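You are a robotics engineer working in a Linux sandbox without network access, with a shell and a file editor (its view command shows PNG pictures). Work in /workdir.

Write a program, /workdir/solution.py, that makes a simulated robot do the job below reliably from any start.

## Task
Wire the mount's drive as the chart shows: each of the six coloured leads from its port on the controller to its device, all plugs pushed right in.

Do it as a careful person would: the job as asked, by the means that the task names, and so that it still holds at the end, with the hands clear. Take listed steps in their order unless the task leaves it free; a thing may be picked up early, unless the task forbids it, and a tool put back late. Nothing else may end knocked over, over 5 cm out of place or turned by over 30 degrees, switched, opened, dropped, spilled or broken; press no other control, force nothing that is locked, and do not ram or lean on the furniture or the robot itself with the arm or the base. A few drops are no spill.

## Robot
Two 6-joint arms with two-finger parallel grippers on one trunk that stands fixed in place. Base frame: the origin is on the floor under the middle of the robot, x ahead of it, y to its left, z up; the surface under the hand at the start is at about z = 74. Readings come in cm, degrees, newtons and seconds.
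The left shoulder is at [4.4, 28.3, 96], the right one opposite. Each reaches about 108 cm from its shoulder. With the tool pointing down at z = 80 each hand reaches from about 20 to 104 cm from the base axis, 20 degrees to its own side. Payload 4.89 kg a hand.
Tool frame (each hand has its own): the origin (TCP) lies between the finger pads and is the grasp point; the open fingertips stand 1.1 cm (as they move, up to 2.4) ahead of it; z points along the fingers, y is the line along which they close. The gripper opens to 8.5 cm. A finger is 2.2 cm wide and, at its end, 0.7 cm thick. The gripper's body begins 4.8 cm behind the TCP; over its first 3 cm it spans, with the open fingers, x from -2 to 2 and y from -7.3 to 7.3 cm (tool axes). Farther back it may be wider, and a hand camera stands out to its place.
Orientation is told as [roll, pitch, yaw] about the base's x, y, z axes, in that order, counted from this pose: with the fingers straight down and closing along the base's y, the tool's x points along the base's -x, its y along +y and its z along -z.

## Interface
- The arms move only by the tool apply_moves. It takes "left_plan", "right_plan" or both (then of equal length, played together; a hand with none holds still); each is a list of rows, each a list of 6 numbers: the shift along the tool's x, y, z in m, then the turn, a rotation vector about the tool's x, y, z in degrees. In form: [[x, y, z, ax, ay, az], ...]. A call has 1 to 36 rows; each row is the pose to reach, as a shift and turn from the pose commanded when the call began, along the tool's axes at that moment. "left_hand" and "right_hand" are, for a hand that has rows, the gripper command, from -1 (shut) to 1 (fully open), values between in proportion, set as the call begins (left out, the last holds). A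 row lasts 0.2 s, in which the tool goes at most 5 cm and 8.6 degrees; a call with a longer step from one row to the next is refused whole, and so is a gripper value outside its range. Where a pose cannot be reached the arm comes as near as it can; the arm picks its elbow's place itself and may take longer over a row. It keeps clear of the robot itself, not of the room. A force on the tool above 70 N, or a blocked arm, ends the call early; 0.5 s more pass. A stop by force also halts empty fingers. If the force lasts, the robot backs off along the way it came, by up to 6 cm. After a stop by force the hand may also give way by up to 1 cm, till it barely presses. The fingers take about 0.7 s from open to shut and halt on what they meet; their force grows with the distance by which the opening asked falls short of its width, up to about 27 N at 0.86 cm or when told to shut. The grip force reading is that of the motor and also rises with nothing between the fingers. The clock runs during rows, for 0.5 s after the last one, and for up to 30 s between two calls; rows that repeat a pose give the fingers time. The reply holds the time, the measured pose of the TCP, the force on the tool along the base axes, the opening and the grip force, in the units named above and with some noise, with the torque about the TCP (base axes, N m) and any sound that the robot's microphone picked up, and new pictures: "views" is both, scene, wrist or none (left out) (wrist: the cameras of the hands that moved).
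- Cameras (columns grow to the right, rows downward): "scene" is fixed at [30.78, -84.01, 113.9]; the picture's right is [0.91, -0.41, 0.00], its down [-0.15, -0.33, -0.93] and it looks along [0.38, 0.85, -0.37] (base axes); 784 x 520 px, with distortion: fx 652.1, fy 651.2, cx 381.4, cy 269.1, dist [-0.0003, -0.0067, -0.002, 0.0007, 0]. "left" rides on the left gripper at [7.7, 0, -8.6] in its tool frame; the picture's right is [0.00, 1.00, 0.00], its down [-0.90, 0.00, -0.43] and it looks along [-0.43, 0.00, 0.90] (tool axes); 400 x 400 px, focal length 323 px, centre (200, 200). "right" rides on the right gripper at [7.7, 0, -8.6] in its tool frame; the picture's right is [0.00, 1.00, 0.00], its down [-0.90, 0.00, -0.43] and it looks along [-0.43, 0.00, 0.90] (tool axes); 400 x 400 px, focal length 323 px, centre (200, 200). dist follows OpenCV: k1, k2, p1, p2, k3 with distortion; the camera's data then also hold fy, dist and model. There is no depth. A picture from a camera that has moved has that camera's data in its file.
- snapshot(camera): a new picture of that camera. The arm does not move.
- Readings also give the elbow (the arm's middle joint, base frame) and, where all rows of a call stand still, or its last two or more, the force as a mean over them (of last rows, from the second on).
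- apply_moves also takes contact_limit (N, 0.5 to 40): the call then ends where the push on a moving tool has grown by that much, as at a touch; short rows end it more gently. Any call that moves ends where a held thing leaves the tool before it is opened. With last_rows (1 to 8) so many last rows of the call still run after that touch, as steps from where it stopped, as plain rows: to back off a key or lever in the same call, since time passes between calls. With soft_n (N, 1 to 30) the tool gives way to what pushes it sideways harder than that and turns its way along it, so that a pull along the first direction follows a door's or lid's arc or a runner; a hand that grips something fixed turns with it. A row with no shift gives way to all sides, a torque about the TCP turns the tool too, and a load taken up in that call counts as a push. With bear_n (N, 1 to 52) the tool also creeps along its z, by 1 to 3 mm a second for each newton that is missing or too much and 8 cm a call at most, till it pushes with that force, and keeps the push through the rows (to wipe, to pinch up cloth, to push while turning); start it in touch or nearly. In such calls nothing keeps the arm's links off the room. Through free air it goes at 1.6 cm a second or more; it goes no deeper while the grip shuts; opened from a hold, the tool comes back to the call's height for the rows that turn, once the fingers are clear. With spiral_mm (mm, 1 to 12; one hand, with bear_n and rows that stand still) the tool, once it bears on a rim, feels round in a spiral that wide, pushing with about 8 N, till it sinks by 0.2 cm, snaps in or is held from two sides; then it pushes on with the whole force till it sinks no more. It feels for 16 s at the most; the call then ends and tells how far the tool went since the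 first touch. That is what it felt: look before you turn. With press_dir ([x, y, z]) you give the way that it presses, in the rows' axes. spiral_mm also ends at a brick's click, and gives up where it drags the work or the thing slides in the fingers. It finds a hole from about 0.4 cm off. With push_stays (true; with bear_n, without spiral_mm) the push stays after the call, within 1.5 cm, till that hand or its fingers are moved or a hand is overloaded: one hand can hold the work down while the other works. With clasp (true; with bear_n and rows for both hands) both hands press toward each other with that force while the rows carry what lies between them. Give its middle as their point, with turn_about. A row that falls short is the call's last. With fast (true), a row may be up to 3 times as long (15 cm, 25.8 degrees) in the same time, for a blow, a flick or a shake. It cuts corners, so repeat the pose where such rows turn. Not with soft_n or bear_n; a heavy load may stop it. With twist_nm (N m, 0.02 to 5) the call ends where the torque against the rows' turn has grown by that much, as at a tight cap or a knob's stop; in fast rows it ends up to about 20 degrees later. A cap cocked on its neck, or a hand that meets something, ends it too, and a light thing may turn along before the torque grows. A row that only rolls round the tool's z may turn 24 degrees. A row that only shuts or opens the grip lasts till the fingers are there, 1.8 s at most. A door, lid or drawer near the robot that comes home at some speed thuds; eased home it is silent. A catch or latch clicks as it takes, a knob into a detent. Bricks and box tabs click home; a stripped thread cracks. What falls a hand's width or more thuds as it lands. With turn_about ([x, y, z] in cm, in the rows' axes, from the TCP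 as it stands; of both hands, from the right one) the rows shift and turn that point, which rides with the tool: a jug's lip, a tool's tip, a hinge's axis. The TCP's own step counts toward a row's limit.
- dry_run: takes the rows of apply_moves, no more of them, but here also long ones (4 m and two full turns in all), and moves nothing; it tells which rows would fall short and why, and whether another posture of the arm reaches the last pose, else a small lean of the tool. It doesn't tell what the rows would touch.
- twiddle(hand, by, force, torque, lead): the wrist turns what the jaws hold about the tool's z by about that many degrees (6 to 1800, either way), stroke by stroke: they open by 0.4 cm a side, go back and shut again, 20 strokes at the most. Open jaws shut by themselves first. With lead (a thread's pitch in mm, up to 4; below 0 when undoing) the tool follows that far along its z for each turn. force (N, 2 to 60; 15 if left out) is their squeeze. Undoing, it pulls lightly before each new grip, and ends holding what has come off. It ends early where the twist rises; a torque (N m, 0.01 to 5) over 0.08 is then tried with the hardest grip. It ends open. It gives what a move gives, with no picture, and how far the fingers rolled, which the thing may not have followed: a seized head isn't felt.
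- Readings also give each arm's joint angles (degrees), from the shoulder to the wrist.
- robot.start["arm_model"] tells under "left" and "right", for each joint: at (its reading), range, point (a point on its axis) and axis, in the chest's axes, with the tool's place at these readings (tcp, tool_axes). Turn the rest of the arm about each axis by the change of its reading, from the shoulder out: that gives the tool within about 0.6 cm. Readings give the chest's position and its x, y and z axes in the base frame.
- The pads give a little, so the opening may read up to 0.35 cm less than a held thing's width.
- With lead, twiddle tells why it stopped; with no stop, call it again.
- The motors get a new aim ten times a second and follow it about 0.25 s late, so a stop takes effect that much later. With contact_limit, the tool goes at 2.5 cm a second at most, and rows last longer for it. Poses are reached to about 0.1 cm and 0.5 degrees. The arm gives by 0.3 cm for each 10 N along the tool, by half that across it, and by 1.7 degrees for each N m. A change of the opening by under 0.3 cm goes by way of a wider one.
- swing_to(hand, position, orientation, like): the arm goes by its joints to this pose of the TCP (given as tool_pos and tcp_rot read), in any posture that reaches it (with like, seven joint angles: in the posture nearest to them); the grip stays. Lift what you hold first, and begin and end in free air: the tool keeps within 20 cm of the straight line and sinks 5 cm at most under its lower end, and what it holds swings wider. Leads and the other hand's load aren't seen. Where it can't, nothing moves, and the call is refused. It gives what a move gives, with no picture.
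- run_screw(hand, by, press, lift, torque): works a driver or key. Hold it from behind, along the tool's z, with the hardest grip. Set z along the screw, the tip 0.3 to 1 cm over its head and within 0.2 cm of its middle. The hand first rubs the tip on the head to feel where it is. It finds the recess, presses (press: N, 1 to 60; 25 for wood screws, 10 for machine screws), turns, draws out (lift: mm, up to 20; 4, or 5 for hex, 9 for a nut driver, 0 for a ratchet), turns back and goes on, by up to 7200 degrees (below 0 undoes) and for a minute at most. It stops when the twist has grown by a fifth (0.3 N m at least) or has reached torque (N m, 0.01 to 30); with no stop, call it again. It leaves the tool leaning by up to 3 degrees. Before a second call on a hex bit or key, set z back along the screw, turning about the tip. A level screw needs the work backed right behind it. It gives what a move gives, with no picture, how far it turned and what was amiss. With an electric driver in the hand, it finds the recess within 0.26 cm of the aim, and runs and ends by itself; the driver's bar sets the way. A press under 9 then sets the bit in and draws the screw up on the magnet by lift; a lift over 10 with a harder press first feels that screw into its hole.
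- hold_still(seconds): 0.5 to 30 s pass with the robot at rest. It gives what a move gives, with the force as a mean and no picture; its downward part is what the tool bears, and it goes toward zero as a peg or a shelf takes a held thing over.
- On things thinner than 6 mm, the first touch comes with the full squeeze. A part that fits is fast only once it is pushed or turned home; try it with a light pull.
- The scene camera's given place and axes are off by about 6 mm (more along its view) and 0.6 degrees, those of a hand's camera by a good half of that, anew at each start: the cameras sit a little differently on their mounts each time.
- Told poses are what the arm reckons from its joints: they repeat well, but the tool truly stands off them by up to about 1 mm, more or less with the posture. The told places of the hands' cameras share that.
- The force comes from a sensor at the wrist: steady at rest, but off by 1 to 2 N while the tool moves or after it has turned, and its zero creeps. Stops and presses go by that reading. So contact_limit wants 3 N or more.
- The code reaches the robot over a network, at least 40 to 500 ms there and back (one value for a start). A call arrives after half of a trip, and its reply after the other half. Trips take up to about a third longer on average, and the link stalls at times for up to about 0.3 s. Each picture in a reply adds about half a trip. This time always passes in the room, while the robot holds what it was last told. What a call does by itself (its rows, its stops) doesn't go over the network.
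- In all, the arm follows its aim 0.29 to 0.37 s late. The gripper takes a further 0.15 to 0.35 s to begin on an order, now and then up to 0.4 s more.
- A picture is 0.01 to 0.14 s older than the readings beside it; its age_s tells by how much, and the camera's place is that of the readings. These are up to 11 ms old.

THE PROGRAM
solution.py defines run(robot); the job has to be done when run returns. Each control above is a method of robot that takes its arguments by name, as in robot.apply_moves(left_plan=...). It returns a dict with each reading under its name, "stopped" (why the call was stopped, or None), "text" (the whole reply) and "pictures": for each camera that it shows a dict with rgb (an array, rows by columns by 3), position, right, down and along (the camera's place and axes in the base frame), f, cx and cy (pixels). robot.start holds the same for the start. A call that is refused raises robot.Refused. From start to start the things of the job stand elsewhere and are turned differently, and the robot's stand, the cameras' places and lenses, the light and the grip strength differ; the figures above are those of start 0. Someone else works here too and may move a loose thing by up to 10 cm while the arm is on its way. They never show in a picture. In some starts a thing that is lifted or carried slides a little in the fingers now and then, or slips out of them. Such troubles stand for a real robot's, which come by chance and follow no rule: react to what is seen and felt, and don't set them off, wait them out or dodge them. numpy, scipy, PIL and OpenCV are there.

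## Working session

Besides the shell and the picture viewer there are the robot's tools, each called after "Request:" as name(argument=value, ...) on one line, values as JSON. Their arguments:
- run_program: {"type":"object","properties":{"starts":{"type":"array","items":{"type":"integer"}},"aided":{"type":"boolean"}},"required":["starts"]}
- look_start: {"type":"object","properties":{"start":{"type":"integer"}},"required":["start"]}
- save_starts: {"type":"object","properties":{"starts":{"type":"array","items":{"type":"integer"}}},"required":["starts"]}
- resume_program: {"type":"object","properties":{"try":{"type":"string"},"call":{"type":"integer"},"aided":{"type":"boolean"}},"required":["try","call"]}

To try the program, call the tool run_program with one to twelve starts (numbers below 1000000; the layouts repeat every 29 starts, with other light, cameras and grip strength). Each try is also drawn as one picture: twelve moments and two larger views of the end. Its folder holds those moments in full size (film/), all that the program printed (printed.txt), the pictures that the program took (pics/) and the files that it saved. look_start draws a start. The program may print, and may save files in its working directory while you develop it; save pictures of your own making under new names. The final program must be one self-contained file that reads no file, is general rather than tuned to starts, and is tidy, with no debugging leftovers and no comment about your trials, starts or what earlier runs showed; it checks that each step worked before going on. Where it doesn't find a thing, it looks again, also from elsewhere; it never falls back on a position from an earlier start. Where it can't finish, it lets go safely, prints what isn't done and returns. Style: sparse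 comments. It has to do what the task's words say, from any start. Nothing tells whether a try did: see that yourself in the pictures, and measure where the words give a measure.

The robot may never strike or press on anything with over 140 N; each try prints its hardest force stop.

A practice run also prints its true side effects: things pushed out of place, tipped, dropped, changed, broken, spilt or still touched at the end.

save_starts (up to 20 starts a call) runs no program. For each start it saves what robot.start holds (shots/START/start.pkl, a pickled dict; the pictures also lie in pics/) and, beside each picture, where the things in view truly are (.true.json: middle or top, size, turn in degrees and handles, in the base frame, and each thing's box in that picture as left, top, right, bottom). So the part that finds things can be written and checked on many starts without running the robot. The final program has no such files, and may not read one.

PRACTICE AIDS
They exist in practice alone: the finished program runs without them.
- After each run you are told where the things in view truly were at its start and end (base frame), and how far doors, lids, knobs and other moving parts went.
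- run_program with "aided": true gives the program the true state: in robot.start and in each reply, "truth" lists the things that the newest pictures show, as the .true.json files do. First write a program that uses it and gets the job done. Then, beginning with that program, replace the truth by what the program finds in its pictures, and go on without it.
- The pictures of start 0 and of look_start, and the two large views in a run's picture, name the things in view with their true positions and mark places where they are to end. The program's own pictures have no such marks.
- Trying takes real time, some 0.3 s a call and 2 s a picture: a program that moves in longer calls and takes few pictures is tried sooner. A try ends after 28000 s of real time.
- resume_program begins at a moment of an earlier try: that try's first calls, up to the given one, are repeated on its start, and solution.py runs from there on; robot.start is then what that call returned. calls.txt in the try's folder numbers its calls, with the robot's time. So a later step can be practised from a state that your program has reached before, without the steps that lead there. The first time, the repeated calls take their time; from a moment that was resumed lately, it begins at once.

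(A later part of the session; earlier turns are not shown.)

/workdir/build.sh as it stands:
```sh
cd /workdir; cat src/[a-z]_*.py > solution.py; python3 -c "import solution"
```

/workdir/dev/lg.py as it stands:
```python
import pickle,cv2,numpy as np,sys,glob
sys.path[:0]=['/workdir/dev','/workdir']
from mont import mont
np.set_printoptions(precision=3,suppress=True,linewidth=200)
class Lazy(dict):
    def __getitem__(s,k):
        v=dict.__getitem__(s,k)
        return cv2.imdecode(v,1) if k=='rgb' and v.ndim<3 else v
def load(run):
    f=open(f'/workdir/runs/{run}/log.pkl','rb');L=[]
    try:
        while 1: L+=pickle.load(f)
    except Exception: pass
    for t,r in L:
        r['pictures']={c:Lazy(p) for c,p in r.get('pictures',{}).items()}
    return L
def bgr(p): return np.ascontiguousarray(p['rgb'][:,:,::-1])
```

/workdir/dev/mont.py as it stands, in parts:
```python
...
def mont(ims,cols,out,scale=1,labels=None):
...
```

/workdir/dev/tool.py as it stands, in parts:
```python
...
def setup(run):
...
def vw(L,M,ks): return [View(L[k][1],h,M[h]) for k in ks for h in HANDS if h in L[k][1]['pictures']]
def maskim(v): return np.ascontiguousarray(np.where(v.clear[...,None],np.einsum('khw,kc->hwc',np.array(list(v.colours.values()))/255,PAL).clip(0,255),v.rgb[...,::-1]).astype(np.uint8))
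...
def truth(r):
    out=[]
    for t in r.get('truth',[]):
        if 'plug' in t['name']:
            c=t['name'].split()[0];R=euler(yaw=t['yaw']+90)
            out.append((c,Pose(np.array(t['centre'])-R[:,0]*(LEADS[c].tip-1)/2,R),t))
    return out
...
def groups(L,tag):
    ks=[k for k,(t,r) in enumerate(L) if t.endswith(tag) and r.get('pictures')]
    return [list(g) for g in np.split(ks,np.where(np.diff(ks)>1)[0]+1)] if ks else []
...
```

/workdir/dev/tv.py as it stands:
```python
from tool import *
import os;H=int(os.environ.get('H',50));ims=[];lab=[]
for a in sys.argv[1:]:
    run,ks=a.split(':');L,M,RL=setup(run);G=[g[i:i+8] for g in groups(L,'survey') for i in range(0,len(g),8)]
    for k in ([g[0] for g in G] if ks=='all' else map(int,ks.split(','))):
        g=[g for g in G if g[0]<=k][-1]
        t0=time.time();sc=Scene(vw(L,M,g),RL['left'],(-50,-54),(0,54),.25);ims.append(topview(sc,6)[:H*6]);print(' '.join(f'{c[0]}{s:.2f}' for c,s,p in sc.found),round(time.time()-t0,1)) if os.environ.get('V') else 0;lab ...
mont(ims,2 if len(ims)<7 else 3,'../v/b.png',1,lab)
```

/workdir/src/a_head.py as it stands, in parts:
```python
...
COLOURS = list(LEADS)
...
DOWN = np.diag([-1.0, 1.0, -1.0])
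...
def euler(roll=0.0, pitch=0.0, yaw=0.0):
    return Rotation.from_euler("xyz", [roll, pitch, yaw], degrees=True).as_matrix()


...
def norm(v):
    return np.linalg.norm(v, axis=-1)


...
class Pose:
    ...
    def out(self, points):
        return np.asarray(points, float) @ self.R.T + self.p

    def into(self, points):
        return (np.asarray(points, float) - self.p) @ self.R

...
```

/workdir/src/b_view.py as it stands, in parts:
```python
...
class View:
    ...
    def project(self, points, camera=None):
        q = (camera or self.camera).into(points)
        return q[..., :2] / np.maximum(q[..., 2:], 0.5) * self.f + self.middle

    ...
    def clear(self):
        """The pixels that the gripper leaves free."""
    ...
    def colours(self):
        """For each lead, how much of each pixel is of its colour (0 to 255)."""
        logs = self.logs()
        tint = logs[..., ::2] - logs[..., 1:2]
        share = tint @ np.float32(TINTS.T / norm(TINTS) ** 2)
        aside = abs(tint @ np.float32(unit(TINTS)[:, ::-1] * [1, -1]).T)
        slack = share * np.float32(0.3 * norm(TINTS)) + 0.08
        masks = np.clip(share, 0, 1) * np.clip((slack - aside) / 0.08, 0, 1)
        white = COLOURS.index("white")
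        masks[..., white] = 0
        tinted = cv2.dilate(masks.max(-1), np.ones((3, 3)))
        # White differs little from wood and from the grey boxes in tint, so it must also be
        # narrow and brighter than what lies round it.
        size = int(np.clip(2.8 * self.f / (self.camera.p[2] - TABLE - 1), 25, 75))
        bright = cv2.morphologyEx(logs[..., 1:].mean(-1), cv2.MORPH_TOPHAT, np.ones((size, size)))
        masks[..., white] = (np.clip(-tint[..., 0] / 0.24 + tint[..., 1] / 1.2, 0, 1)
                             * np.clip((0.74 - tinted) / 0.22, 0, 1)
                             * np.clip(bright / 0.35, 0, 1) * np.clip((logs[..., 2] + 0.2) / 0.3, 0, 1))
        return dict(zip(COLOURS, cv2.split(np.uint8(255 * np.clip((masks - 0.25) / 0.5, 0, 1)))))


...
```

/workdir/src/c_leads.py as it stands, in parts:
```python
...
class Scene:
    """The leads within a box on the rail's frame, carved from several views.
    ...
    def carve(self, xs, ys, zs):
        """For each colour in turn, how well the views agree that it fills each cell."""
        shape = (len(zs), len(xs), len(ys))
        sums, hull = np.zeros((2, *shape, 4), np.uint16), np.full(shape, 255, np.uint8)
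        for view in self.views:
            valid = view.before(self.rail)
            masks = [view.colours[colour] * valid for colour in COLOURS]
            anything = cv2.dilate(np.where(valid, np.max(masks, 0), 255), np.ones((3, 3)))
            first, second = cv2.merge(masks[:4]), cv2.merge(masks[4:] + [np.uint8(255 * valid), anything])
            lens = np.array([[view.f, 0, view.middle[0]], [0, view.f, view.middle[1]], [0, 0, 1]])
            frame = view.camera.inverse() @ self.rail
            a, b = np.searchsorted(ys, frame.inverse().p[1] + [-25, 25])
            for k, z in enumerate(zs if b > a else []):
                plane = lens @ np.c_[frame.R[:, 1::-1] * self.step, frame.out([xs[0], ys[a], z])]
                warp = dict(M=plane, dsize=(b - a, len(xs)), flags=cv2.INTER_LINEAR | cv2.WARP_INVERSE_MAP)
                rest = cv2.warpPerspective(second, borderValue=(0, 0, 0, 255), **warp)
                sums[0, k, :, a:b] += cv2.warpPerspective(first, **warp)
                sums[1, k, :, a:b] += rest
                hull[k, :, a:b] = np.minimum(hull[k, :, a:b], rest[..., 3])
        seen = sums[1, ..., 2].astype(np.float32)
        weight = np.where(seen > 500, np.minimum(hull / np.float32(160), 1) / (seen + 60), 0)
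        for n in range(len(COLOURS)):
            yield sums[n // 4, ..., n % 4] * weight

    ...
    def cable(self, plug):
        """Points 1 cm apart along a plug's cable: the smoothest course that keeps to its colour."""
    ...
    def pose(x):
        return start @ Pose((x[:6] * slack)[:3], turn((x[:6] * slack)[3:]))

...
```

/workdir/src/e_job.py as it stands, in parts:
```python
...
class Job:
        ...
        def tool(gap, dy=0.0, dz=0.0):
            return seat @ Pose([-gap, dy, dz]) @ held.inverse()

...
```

```bash
cd /workdir/dev; cat > stats.py <<'E'
import sys,glob,re,numpy as np
from collections import defaultdict
np.set_printoptions(precision=2,suppress=True,linewidth=200)
D=defaultdict(list)
for pre in sys.argv[1:]:
  for f in glob.glob(f'/workdir/runs/{pre}_*/log.txt'):
    run=f.split('/')[-2].replace('_start','/')
    for l in open(f):
        w=l.split()
        if len(w)<2: continue
        tag=run+w[0];n=[float(x) for x in re.findall(r'-?\d+\.?\d*',l.split(']',1)[-1])]
        if w[1]=='measure': D['measure'].append((max(n[6],n[13]),tag+w[2][0]));D['pitch'].append((n[4],tag));D['yaw'].append((n[5],tag))
        if w[1]=='held': D['held sup'].append((n[-1],tag));D['slide'].append((n[-2],tag));D['opening'].append((n[0],tag))
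        if w[1]=='seated': D['seated sup'].append((n[-1],tag+w[2][0]));D['seated x'].append((n[1],tag+w[2][0]))
        if w[1]=='inspect': D['insp sup'].append((n[-1],run+w[2][0]));D['insp x'].append((n[1],run+w[2][0]))
        if w[1]=='crowding' and n: D['crowd'].append((n[0],tag))
        if w[1]=='push': D['push F'].append((n[1],tag));D['push side'].append((np.hypot(n[2],n[3]),tag));D['gap'].append((n[0],tag))
        if w[1]=='mount': D['matches'].append((n[6],run));D['pad err'].append((n[8],run))
        if w[1]=='rough': D['rough'].append((n[-1],run))
        if w[1]=='rail': D['rims'].append((n[9],run));D['rim err'].append((n[10],run))
for k,v in D.items():
    v.sort();print(k,len(v),'med %.2f'%v[len(v)//2][0],'| low',*['%.2f %s'%a for a in v[:3]],'| high',*['%.2f %s'%a for a in v[-3:]])
E
python3 stats.py 012; grep -h "lay \|plan" ../runs/012_start{28,4}/log.txt | grep -v "plan [0-9.]* {" | cut -c1-190; python3 tv.py 012_start28:19,40,57,75,92,110,127,144,161 012_start4:110,127,144
```

```text
rough 10 med 0.75 | low 0.61 012/17 0.64 012/9 0.68 012/21 | high 0.77 012/2 0.79 012/5 0.81 012/28
matches 20 med 2562.00 | low 865.00 012/21 1033.00 012/5 1262.00 012/17 | high 3453.00 012/24 4086.00 012/5 4715.00 012/21
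pad err 20 med 0.11 | low 0.05 012/21 0.08 012/13 0.08 012/4 | high 0.15 012/21 0.15 012/17 0.15 012/9
rims 20 med 13.00 | low 12.00 012/13 12.00 012/2 12.00 012/21 | high 14.00 012/29 14.00 012/4 14.00 012/5
rim err 20 med 0.09 | low 0.05 012/28 0.05 012/24 0.06 012/13 | high 0.13 012/5 0.20 012/21 0.22 012/17
measure 123 med 0.98 | low 0.90 012/21[194]w 0.90 012/5[192]w 0.91 012/17[209]w | high 1.00 012/9[192]y 1.00 012/9[309]r 1.00 012/9[387]w
pitch 123 med 0.00 | low -1.80 012/17[209] -1.30 012/21[194] -1.30 012/28[469] | high 1.60 012/21[422] 1.70 012/4[391] 2.70 012/13[179]
yaw 123 med -0.70 | low -97.70 012/4[391] -96.50 012/28[498] -96.50 012/9[387] | high 97.00 012/28[442] 97.30 012/21[394] 97.90 012/9[335]
crowd 123 med 0.00 | low 0.00 012/13[151] 0.00 012/13[179] 0.00 012/13[207] | high 0.04 012/5[466] 0.36 012/2[219] 0.68 012/4[369]
held sup 242 med 0.97 | low 0.35 012/29[399] 0.40 012/9[390] 0.47 012/2[393] | high 1.00 012/9[223] 1.00 012/9[364] 1.00 012/9[365]
slide 242 med 0.40 | low 0.01 012/21[251] 0.01 012/4[172] 0.01 012/13[439] | high 1.93 012/21[198] 2.15 012/17[213] 2.31 012/17[461]
opening 242 med 1.60 | low 1.60 012/21[137] 1.60 012/21[138] 1.60 012/21[166] | high 1.61 012/29[429] 1.61 012/29[456] 1.61 012/29[457]
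push F 120 med 16.32 | low 12.06 012/4[206] 12.13 012/4[179] 12.22 012/9[428] | high 21.77 012/5[364] 21.87 012/24[304] 21.95 012/5[421]
push side 120 med 3.22 | low 0.86 012/4[266] 1.09 012/9[428] 1.31 012/9[371] | high 6.27 012/5[421] 6.49 012/21[146] 6.54 012/13[249]
gap 120 med -0.05 | low -0.13 012/5[175] -0.12 012/21[377] -0.12 012/24[233] | high 0.04 012/21[206] 0.05 012/17[330] 0.16 012/17[192]
seated sup 120 med 1.00 | low 0.77 012/4[518]p 0.81 012/21[150]b 0.81 012/28[201]b | high 1.00 012/9[374]w 1.00 012/9[403]w 1.00 012/9[432]p
seated x 120 med 0.06 | low -0.10 012/17[196]b -0.07 012/21[292]r -0.03 012/9[207]y | high 0.53 012/5[150]b 0.56 012/13[310]b 0.60 012/4[329]g
insp sup 120 med 0.95 | low 0.64 012/28b 0.66 012/13b 0.68 012/2g | high 1.00 012/5w 1.00 012/9r 1.00 012/9y
insp x 120 med 0.05 | low -0.04 012/13r -0.04 012/24y -0.02 012/17w | high 0.44 012/4g 0.45 012/17b 0.48 012/21b
[26] plan 40.842 white>-31 purple>-43.5 blue>-6 green>-18.5 red>18.5 yellow>6 {'r': 45, 'y': 45, 'b': 45, 'g': 45, 'w': 45, 'p': 45} {'bp': 4.9, 'pb': 6.5}
[26] lay white right [[-27.3, -44.1, 0.3], [-42.0, -31.0, 0.4]] -48 -90 23.000
[43] plan 36.583 purple>-43.5 blue>-6 green>-18.5 red>18.5 yellow>6 {'r': 45, 'y': 45, 'b': 45, 'g': 45, 'w': 2.8, 'p': 45} {'bp': 4.5, 'pb': 5.9}
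[43] lay purple right [[-25.1, -15.8, 0.8], [-42.0, -43.5, 0.4]] -36 -90 28.000
[61] plan 27.678 green>-6 blue>6 red>18.5 yellow>31 {'r': 45, 'y': 45, 'b': 45, 'g': 45, 'w': 2.8, 'p': 5.9} {}
[61] lay green right [[-26.4, 2.9, 0.2], [-42.0, -6.0, 0.4]] 92 90 23.000
[78] plan 23.613 blue>6 red>18.5 yellow>31 {'r': 45, 'y': 45, 'b': 45, 'g': 0.1, 'w': 2.8, 'p': 5.9} {}
[78] lay blue right [[-21.0, -23.2, 0.1], [-42.0, 6.0, 0.4]] -26 -90 23.000
[95] plan 30.754 blue>6 red>18.5 yellow>31 {'r': 45, 'y': 45, 'b': 45, 'g': 0.1, 'w': 2.8, 'p': 6.0} {}
[95] lay blue left [[-42.3, 6.5, 0.3], [-42.0, 6.0, 0.4]] -94 -90 23.000
[112] plan 42.803 blue>6 purple>-18.5 red>18.5 yellow>31 {'r': 45, 'y': 45, 'b': 45, 'g': 0.1, 'w': 2.8, 'p': 45} {}
[112] lay blue left [[-42.0, 4.8, 0.6], [-42.0, 6.0, 0.4]] -62 -90 23.000
[129] plan 19.709 red>18.5 yellow>31 {'r': 45, 'y': 45, 'b': 0.1, 'g': 0.1, 'w': 2.8, 'p': 6.0} {}
[129] lay red left [[-28.0, 20.0, 0.0], [-42.0, 18.5, 0.4]] -84 -90 23.000
[146] plan 15.616 yellow>31 {'r': 0.1, 'y': 45, 'b': 0.1, 'g': 0.1, 'w': 2.7, 'p': 5.9} {}
[146] lay yellow left [[-33.2, 35.1, 0.3], [-42.0, 31.0, 0.4]] 74 90 23.000
[163] plan 16.961 purple>-18.5 {'r': 0.0, 'y': 2.9, 'b': 0.1, 'g': 0.1, 'w': 2.8, 'p': 45} {}
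[163] lay purple right [[-40.8, -39.6, 0.1], [-42.0, -18.5, 0.4]] 30 90 23.000
[26] plan 35.931 white>-31 blue>-6 purple>-43.5 green>-18.5 yellow>6 red>18.5 {'r': 45, 'y': 45, 'b': 45, 'g': 45, 'w': 45, 'p': 45} {'yr': 3.8}
[26] lay white right [[-31.1, -41.0, 0.4], [-42.0, -31.0, 0.4]] -60 -90 23.000
[43] plan 30.044 green>-6 blue>6 purple>-18.5 red>18.5 yellow>31 {'r': 45, 'y': 45, 'b': 45, 'g': 45, 'w': 2.5, 'p': 45} {'yr': 3.4}
[43] lay green right [[-29.8, 9.4, 0.1], [-42.0, -6.0, 0.4]] 78 90 23.000
[60] plan 37.945 red>18.5 blue>6 yellow>31 green>-6 purple>-18.5 {'r': 45, 'y': 45, 'b': 45, 'g': 45, 'w': 2.7, 'p': 45} {'yr': 3.0, 'gb': 1.1}
[60] lay red left [[-23.4, 30.3, 0.2], [-42.0, 18.5, 0.4]] 20 90 25.000
[78] plan 45.895 purple>-43.5 green>-18.5 blue>-6 yellow>6 red>18.5 {'r': 45, 'y': 45, 'b': 45, 'g': 45, 'w': 2.7, 'p': 45} {'gb': 2.0}
[78] lay purple right [[-29.6, -20.5, 0.1], [-42.0, -43.5, 0.4]] -76 -90 23.000
[95] plan 42.127 green>-18.5 blue>-6 yellow>6 red>18.5 {'r': 45, 'y': 45, 'b': 45, 'g': 45, 'w': 2.5, 'p': 5.7} {'gb': 1.7}
[95] lay green right [[-42.2, -6.4, 0.4], [-42.0, -18.5, 0.4]] 94 90 23.000
[112] plan 31.207 blue>-6 yellow>6 red>18.5 {'r': 45, 'y': 45, 'b': 45, 'g': 0.9, 'w': 2.7, 'p': 5.5} {}
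[112] lay blue right [[-24.9, 0.7, 0.2], [-42.0, -6.0, 0.4]] 62 90 23.000
[129] plan 27.795 yellow>6 red>31 {'r': 45, 'y': 45, 'b': 2.1, 'g': 0.9, 'w': 2.5, 'p': 5.5} {}
[129] lay yellow left [[-36.0, 36.6, 0.3], [-42.0, 6.0, 0.4]] -106 -90 23.000
[146] plan 25.935 blue>-6 {'r': 0.0, 'y': 0.8, 'b': 45, 'g': 0.9, 'w': 2.5, 'p': 5.4} {}
[146] lay blue right [[-42.3, -5.0, 0.4], [-42.0, -6.0, 0.4]] 84 90 23.000
[369] lay red left [[-21.2, 21.8, 0.4], [-24.0, 14.5, 0.4]] -82 -100 8.000
```

View /workdir/v/b.png

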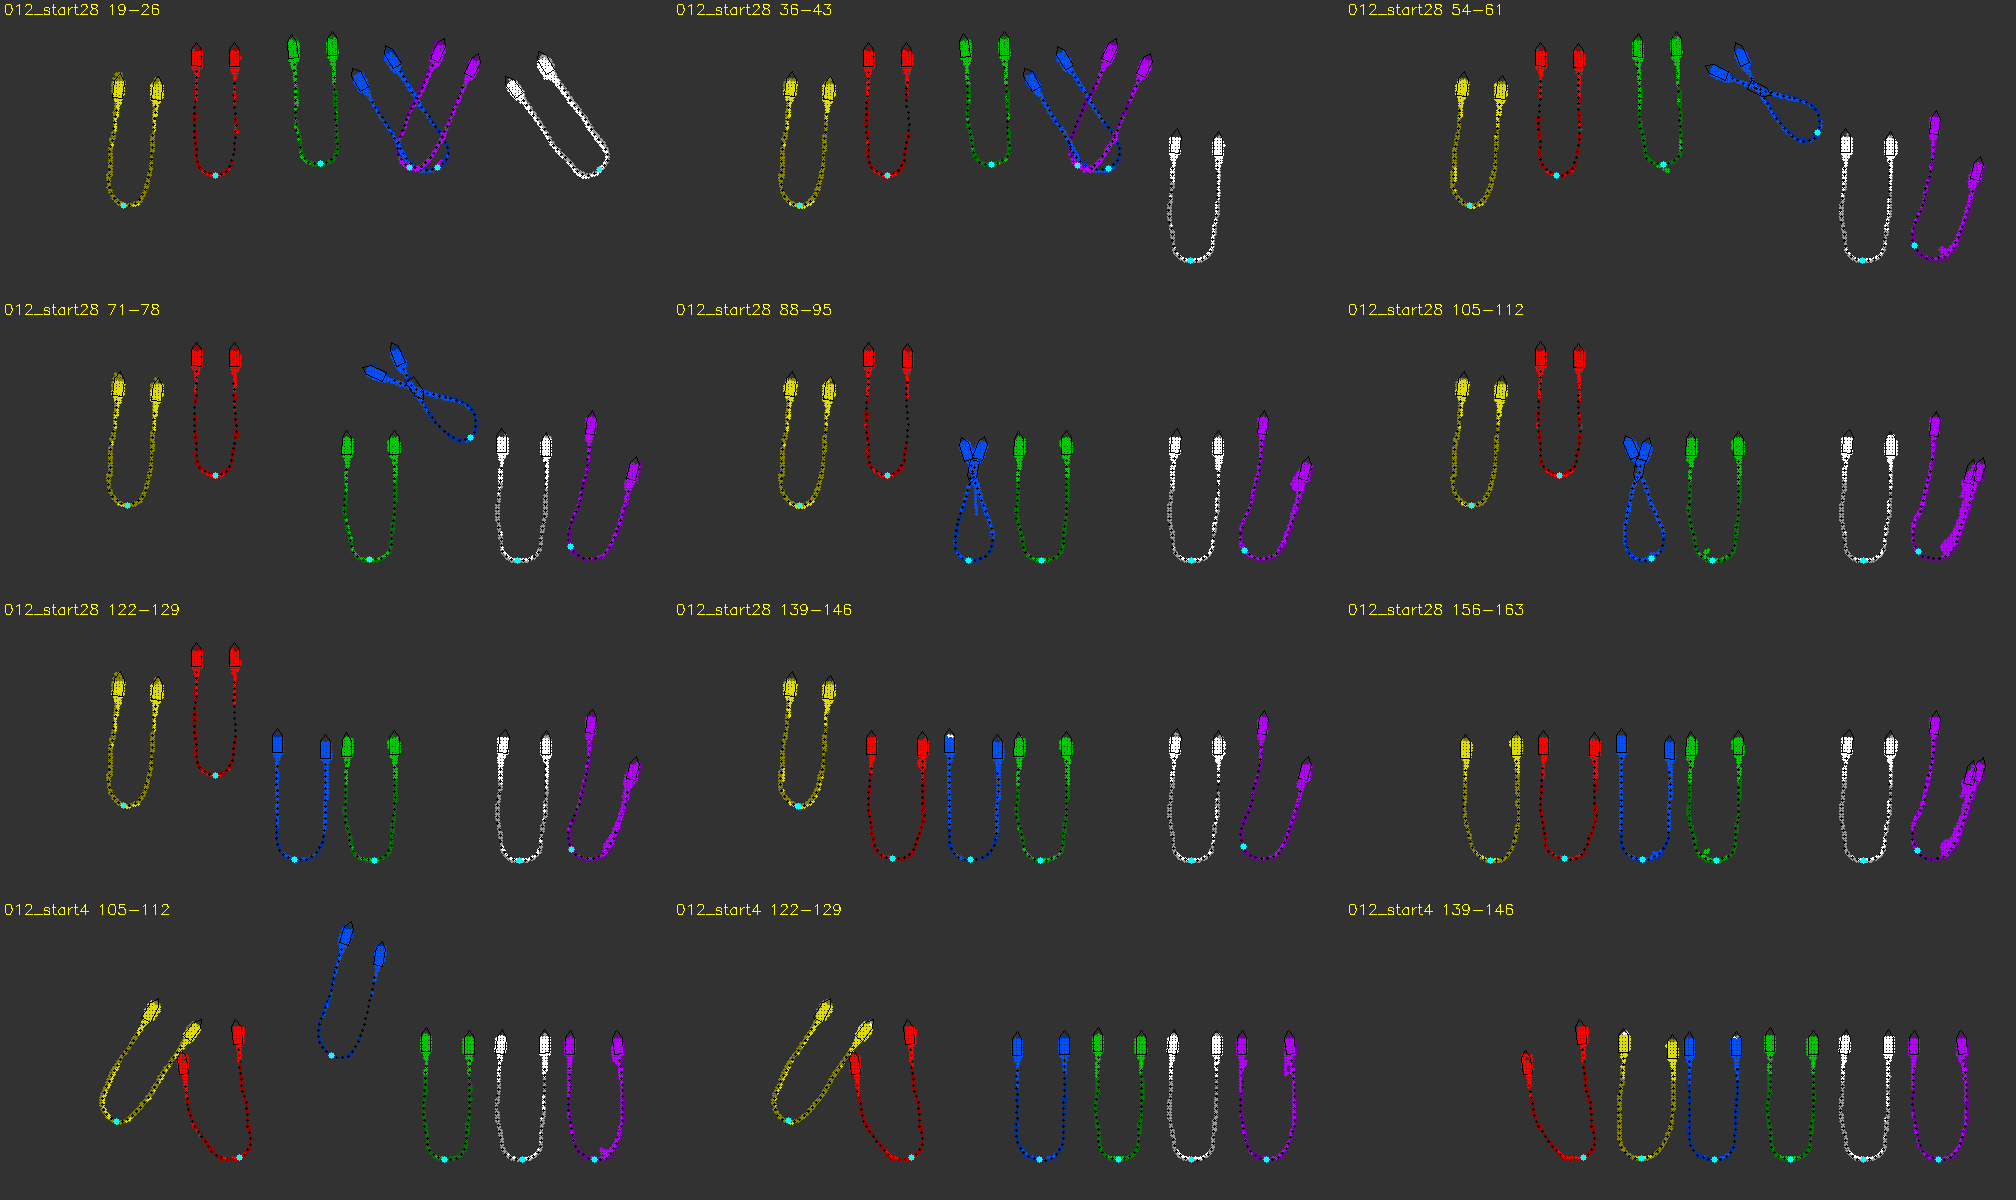

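```bash
cd /workdir/dev; cat > t_held.py <<'E'
from tool import *
ims=[]
for a in sys.argv[1:]:
    run,k=a.split(':');L,M,RL=setup(run);v=vw(L,M,[int(k)])[0]
    p=v.tool.out([-0.14,0,2.13]);c=v.project(p).astype(int)
    for im in ((255*(v.rgb[...,::-1]/255)**.8).astype(np.uint8),maskim(v)): ims.append(im[::-1,::-1].copy())
mont(ims,4,'../v/a.png',1)
E
python3 t_held.py 012_start29:399 012_start9:390 012_start2:393 012_start29:400; python3 tv.py 012_start4:19,40,57,75
```

```text
(no output)
```

View /workdir/v/a.png

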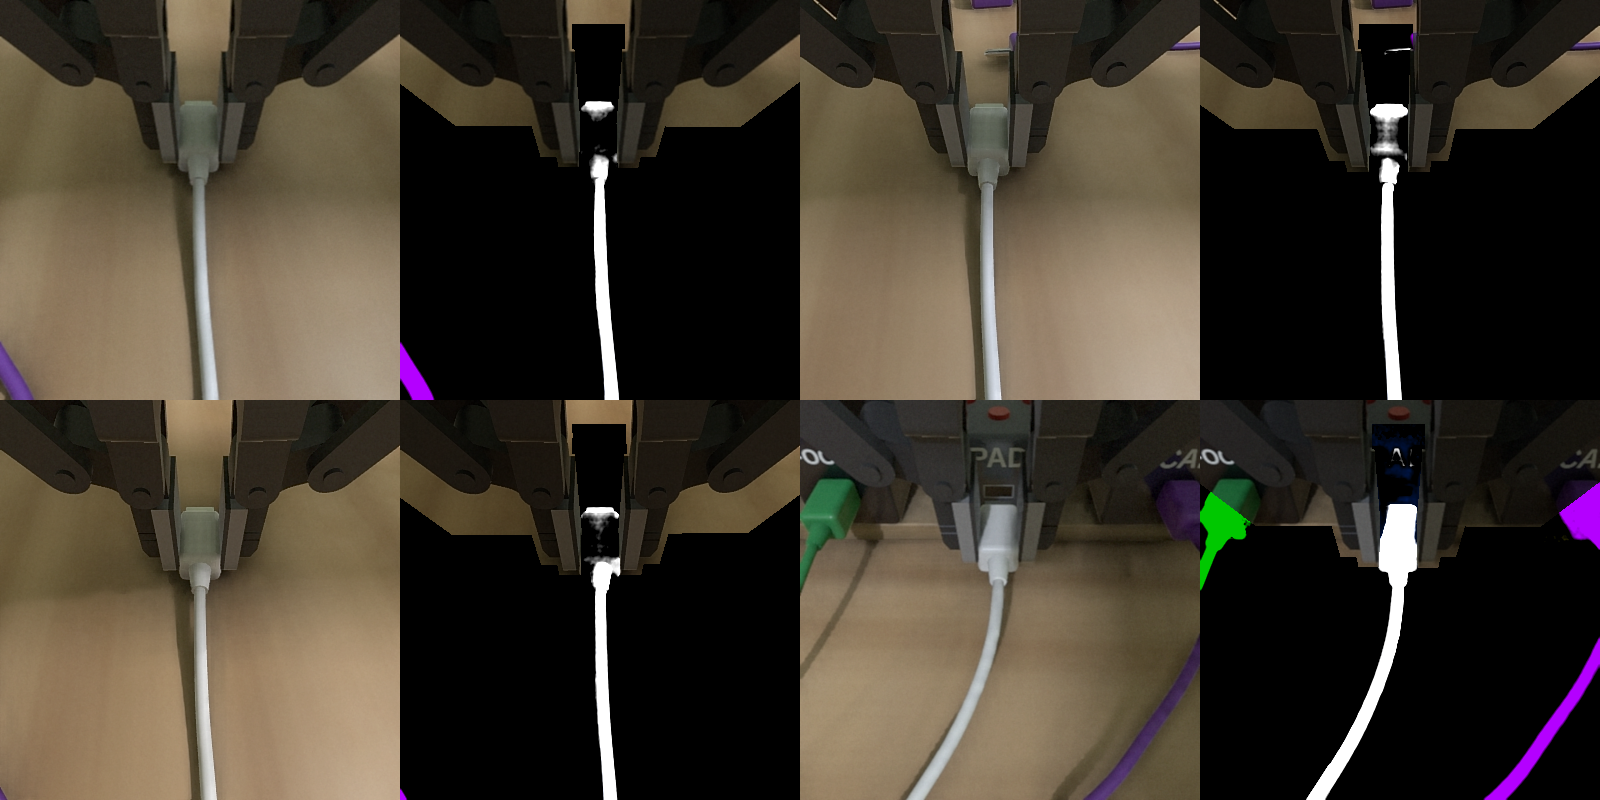

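View /workdir/v/b.png

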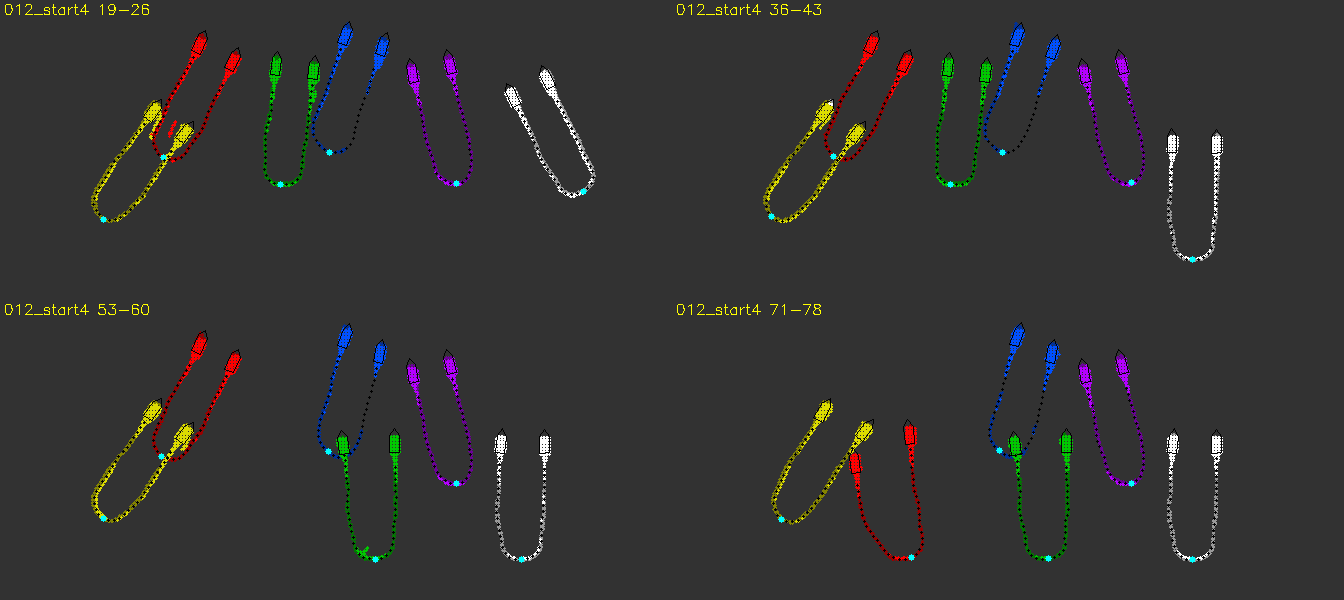

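```bash
cd /workdir/dev; python3 - <<'E'
from tool import *
L,M,RL=setup('012_start4');V=vw(L,M,range(36,44));r=RL['left']
sc=Scene(V,r,(-50,-54),(0,54),.25)
P=sc.cable(sc.plugs['blue'][0])
ims=[];lab=[]
for v in V:
    c=v.project(r.out([-17,-2,0.2]))
    if abs(c-200).max()<190 and v.clear[int(c[1]),int(c[0])]:
        A=np.array([[2.5,0,2.5*(60-c[0])],[0,2.5,2.5*(60-c[1])]])
        for im in (np.ascontiguousarray(v.rgb[...,::-1]),maskim(v)):
            o=cv2.warpAffine(im,A,(300,300))
            for q in v.project(np.c_[P[:,:2],0*P[:,0]+74.25]): cv2.circle(o,tuple(((q-c+60)*2.5).astype(int)),1,(0,0,255),-1)
            ims.append(o[::-1,::-1].copy());lab.append(v.hand+str(r.into(v.camera.p).round()))
mont(ims,6,'../v/a.png',1,lab)
E
```

```text
(no output)
```

View /workdir/v/a.png

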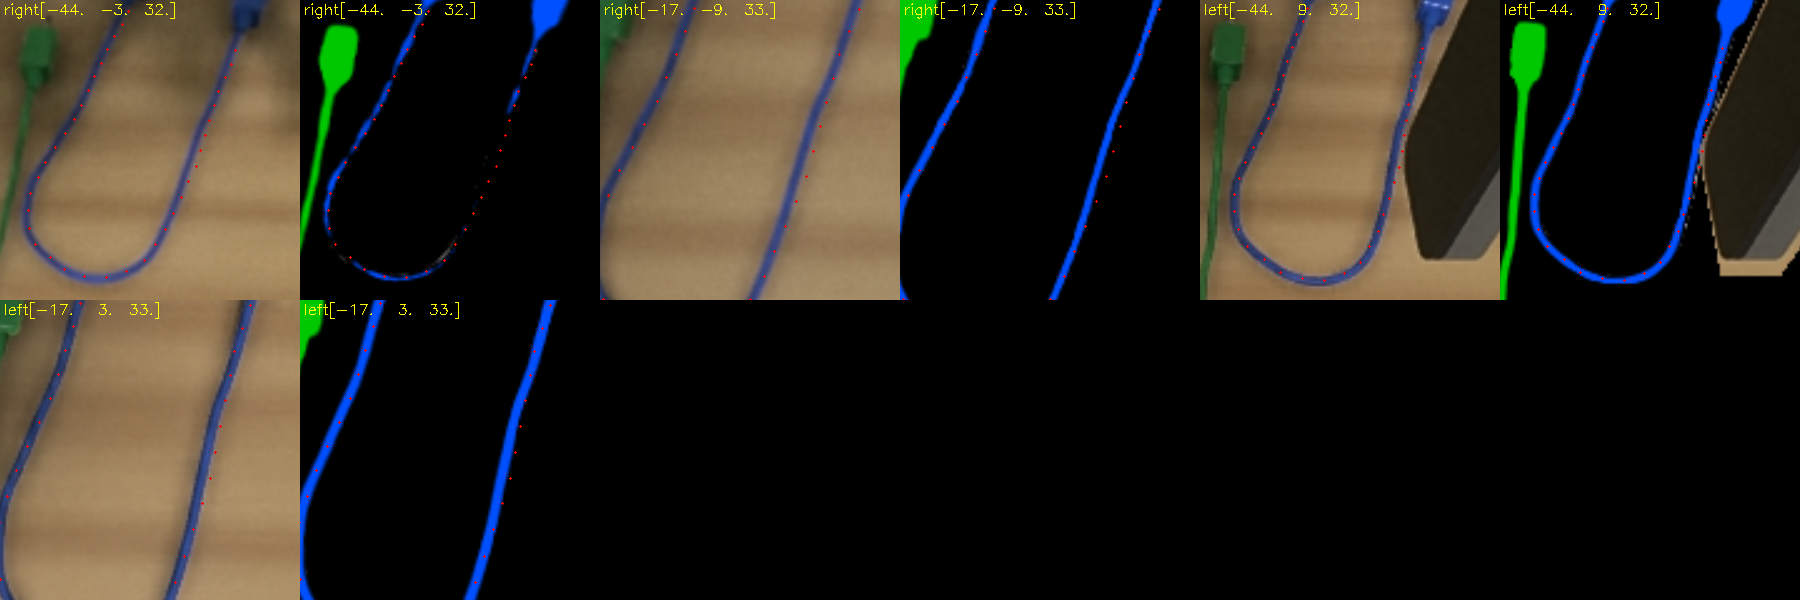

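```bash
cd /workdir; python3 - <<'E'
s=open('src/b_view.py').read()
s=s.replace('''        """For each lead, how much of each pixel is of its colour (0 to 255)."""''','''        """For each lead, how much of each pixel is of its colour (0 to 255), and under "any",
        whether the pixel's tint differs from the wood's at all."""''')
s=s.replace('''        return dict(zip(COLOURS, cv2.split(np.uint8(255 * np.clip((masks - 0.25) / 0.5, 0, 1)))))
''','''        masks = np.dstack([(masks - 0.25) / 0.5, (norm(tint) - T0) / T1])
        return dict(zip(COLOURS + ["any"], cv2.split(np.uint8(255 * np.clip(masks, 0, 1)))))
T0, T1 = 0.1, 0.15
''')
open('src/b_view.py','w').write(s)
s=open('src/c_leads.py').read()
s=s.replace("np.max(masks, 0), 255)","np.max(list(view.colours.values()), 0), 255)")
open('src/c_leads.py','w').write(s)
E
sh build.sh; cd dev; cat > t_carve.py <<'E'
from tool import *
from collections import defaultdict
R=defaultdict(list)
for s in (29,2,4,5,9,13,17,21,24,28):
    L,M,RL=setup(f'012_start{s}');G=groups(L,'survey')
    for g in (G[0],G[1],G[5]):
        for T in ((9,1),(0.15,0.2),(0.1,0.15),(0.06,0.12)):
            S.T0,S.T1=T
            sc=Scene(vw(L,M,g[:8]),RL['left'],(-50,-54),(0,54),.25)
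            for c in COLOURS:
                P=max([sc.cable(p) for p in sc.plugs[c][:2]],key=len);Q=sc.points[c]
                cov=(KDTree(Q[:,:2]).query(P[:,:2])[0]<0.3).sum()/37
                gh=((KDTree(P[:,:2]).query(Q[:,:2])[0]>0.95)&(KDTree([p.pose.p[:2] for p in sc.plugs[c][:2]]).query(Q[:,:2])[0]>4)).sum()
                R[T].append((cov,gh,len(sc.plugs[c])!=2))
for T,v in R.items():
    v=np.array(v);print(T,'cov',v[:,0].mean(),np.sort(v[:,0])[:6],'ghost',v[:,1].mean(),np.sort(v[:,1])[-6:],v[:,2].sum())
E
python3 t_carve.py
```

```text
(9, 1) cov 0.9711711711711711 [0.41 0.59 0.59 0.65 0.68 0.68] ghost 1.9555555555555555 [16. 22. 23. 24. 25. 57.] 8.0
(0.15, 0.2) cov 0.9923423423423423 [0.78 0.84 0.92 0.95 0.95 0.95] ghost 2.361111111111111 [19. 22. 25. 27. 30. 51.] 15.0
(0.1, 0.15) cov 0.9924924924924925 [0.78 0.84 0.92 0.95 0.95 0.95] ghost 2.65 [22. 23. 25. 27. 31. 53.] 26.0
(0.06, 0.12) cov 0.9926426426426427 [0.78 0.86 0.92 0.95 0.95 0.95] ghost 3.4944444444444445 [23. 26. 27. 30. 58. 59.] 31.0
```

```bash
cd /workdir/dev; cat > t_slide.py <<'E'
from tool import *
for run in sys.argv[1:]:
    L=load(run);txt=open(f'../runs/{run}/log.txt').read().split('\n')
    for k,(t,r) in enumerate(L):
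        if r.get('pictures') and t.split('/')[-1] in('pick','carry','plug_in'):
            h=list(r['pictures'])[0];T=Pose(r[h+'_tool_pos'],euler(*r[h+'_tcp_rot'])@DOWN)
            P=[(norm(T.into(p.p)-[0,0,2]),c,T.into(p.p)) for c,p,_ in truth(r)]
            l=[x for x in txt if x.startswith(f'[{k}] held')]
            if P and l and (abs(min(P)[2]-[-.15,0,2.12]).max()>.17 or float(l[0].split()[-2])>2.5): print(run,k,t,min(P)[1:],l)
E
python3 t_slide.py 008_start0 | cut -c1-200; for s in 29 2 4 5 9 13 17 21 24 28; do grep held ../runs/012_start$s/log.txt | awk 'NR%2==0{print $NF}' | sort | head -1; done | xargs
```

```text
0.857 0.917 0.800 0.895 0.750 0.726 0.893 0.773 0.842 0.944
```

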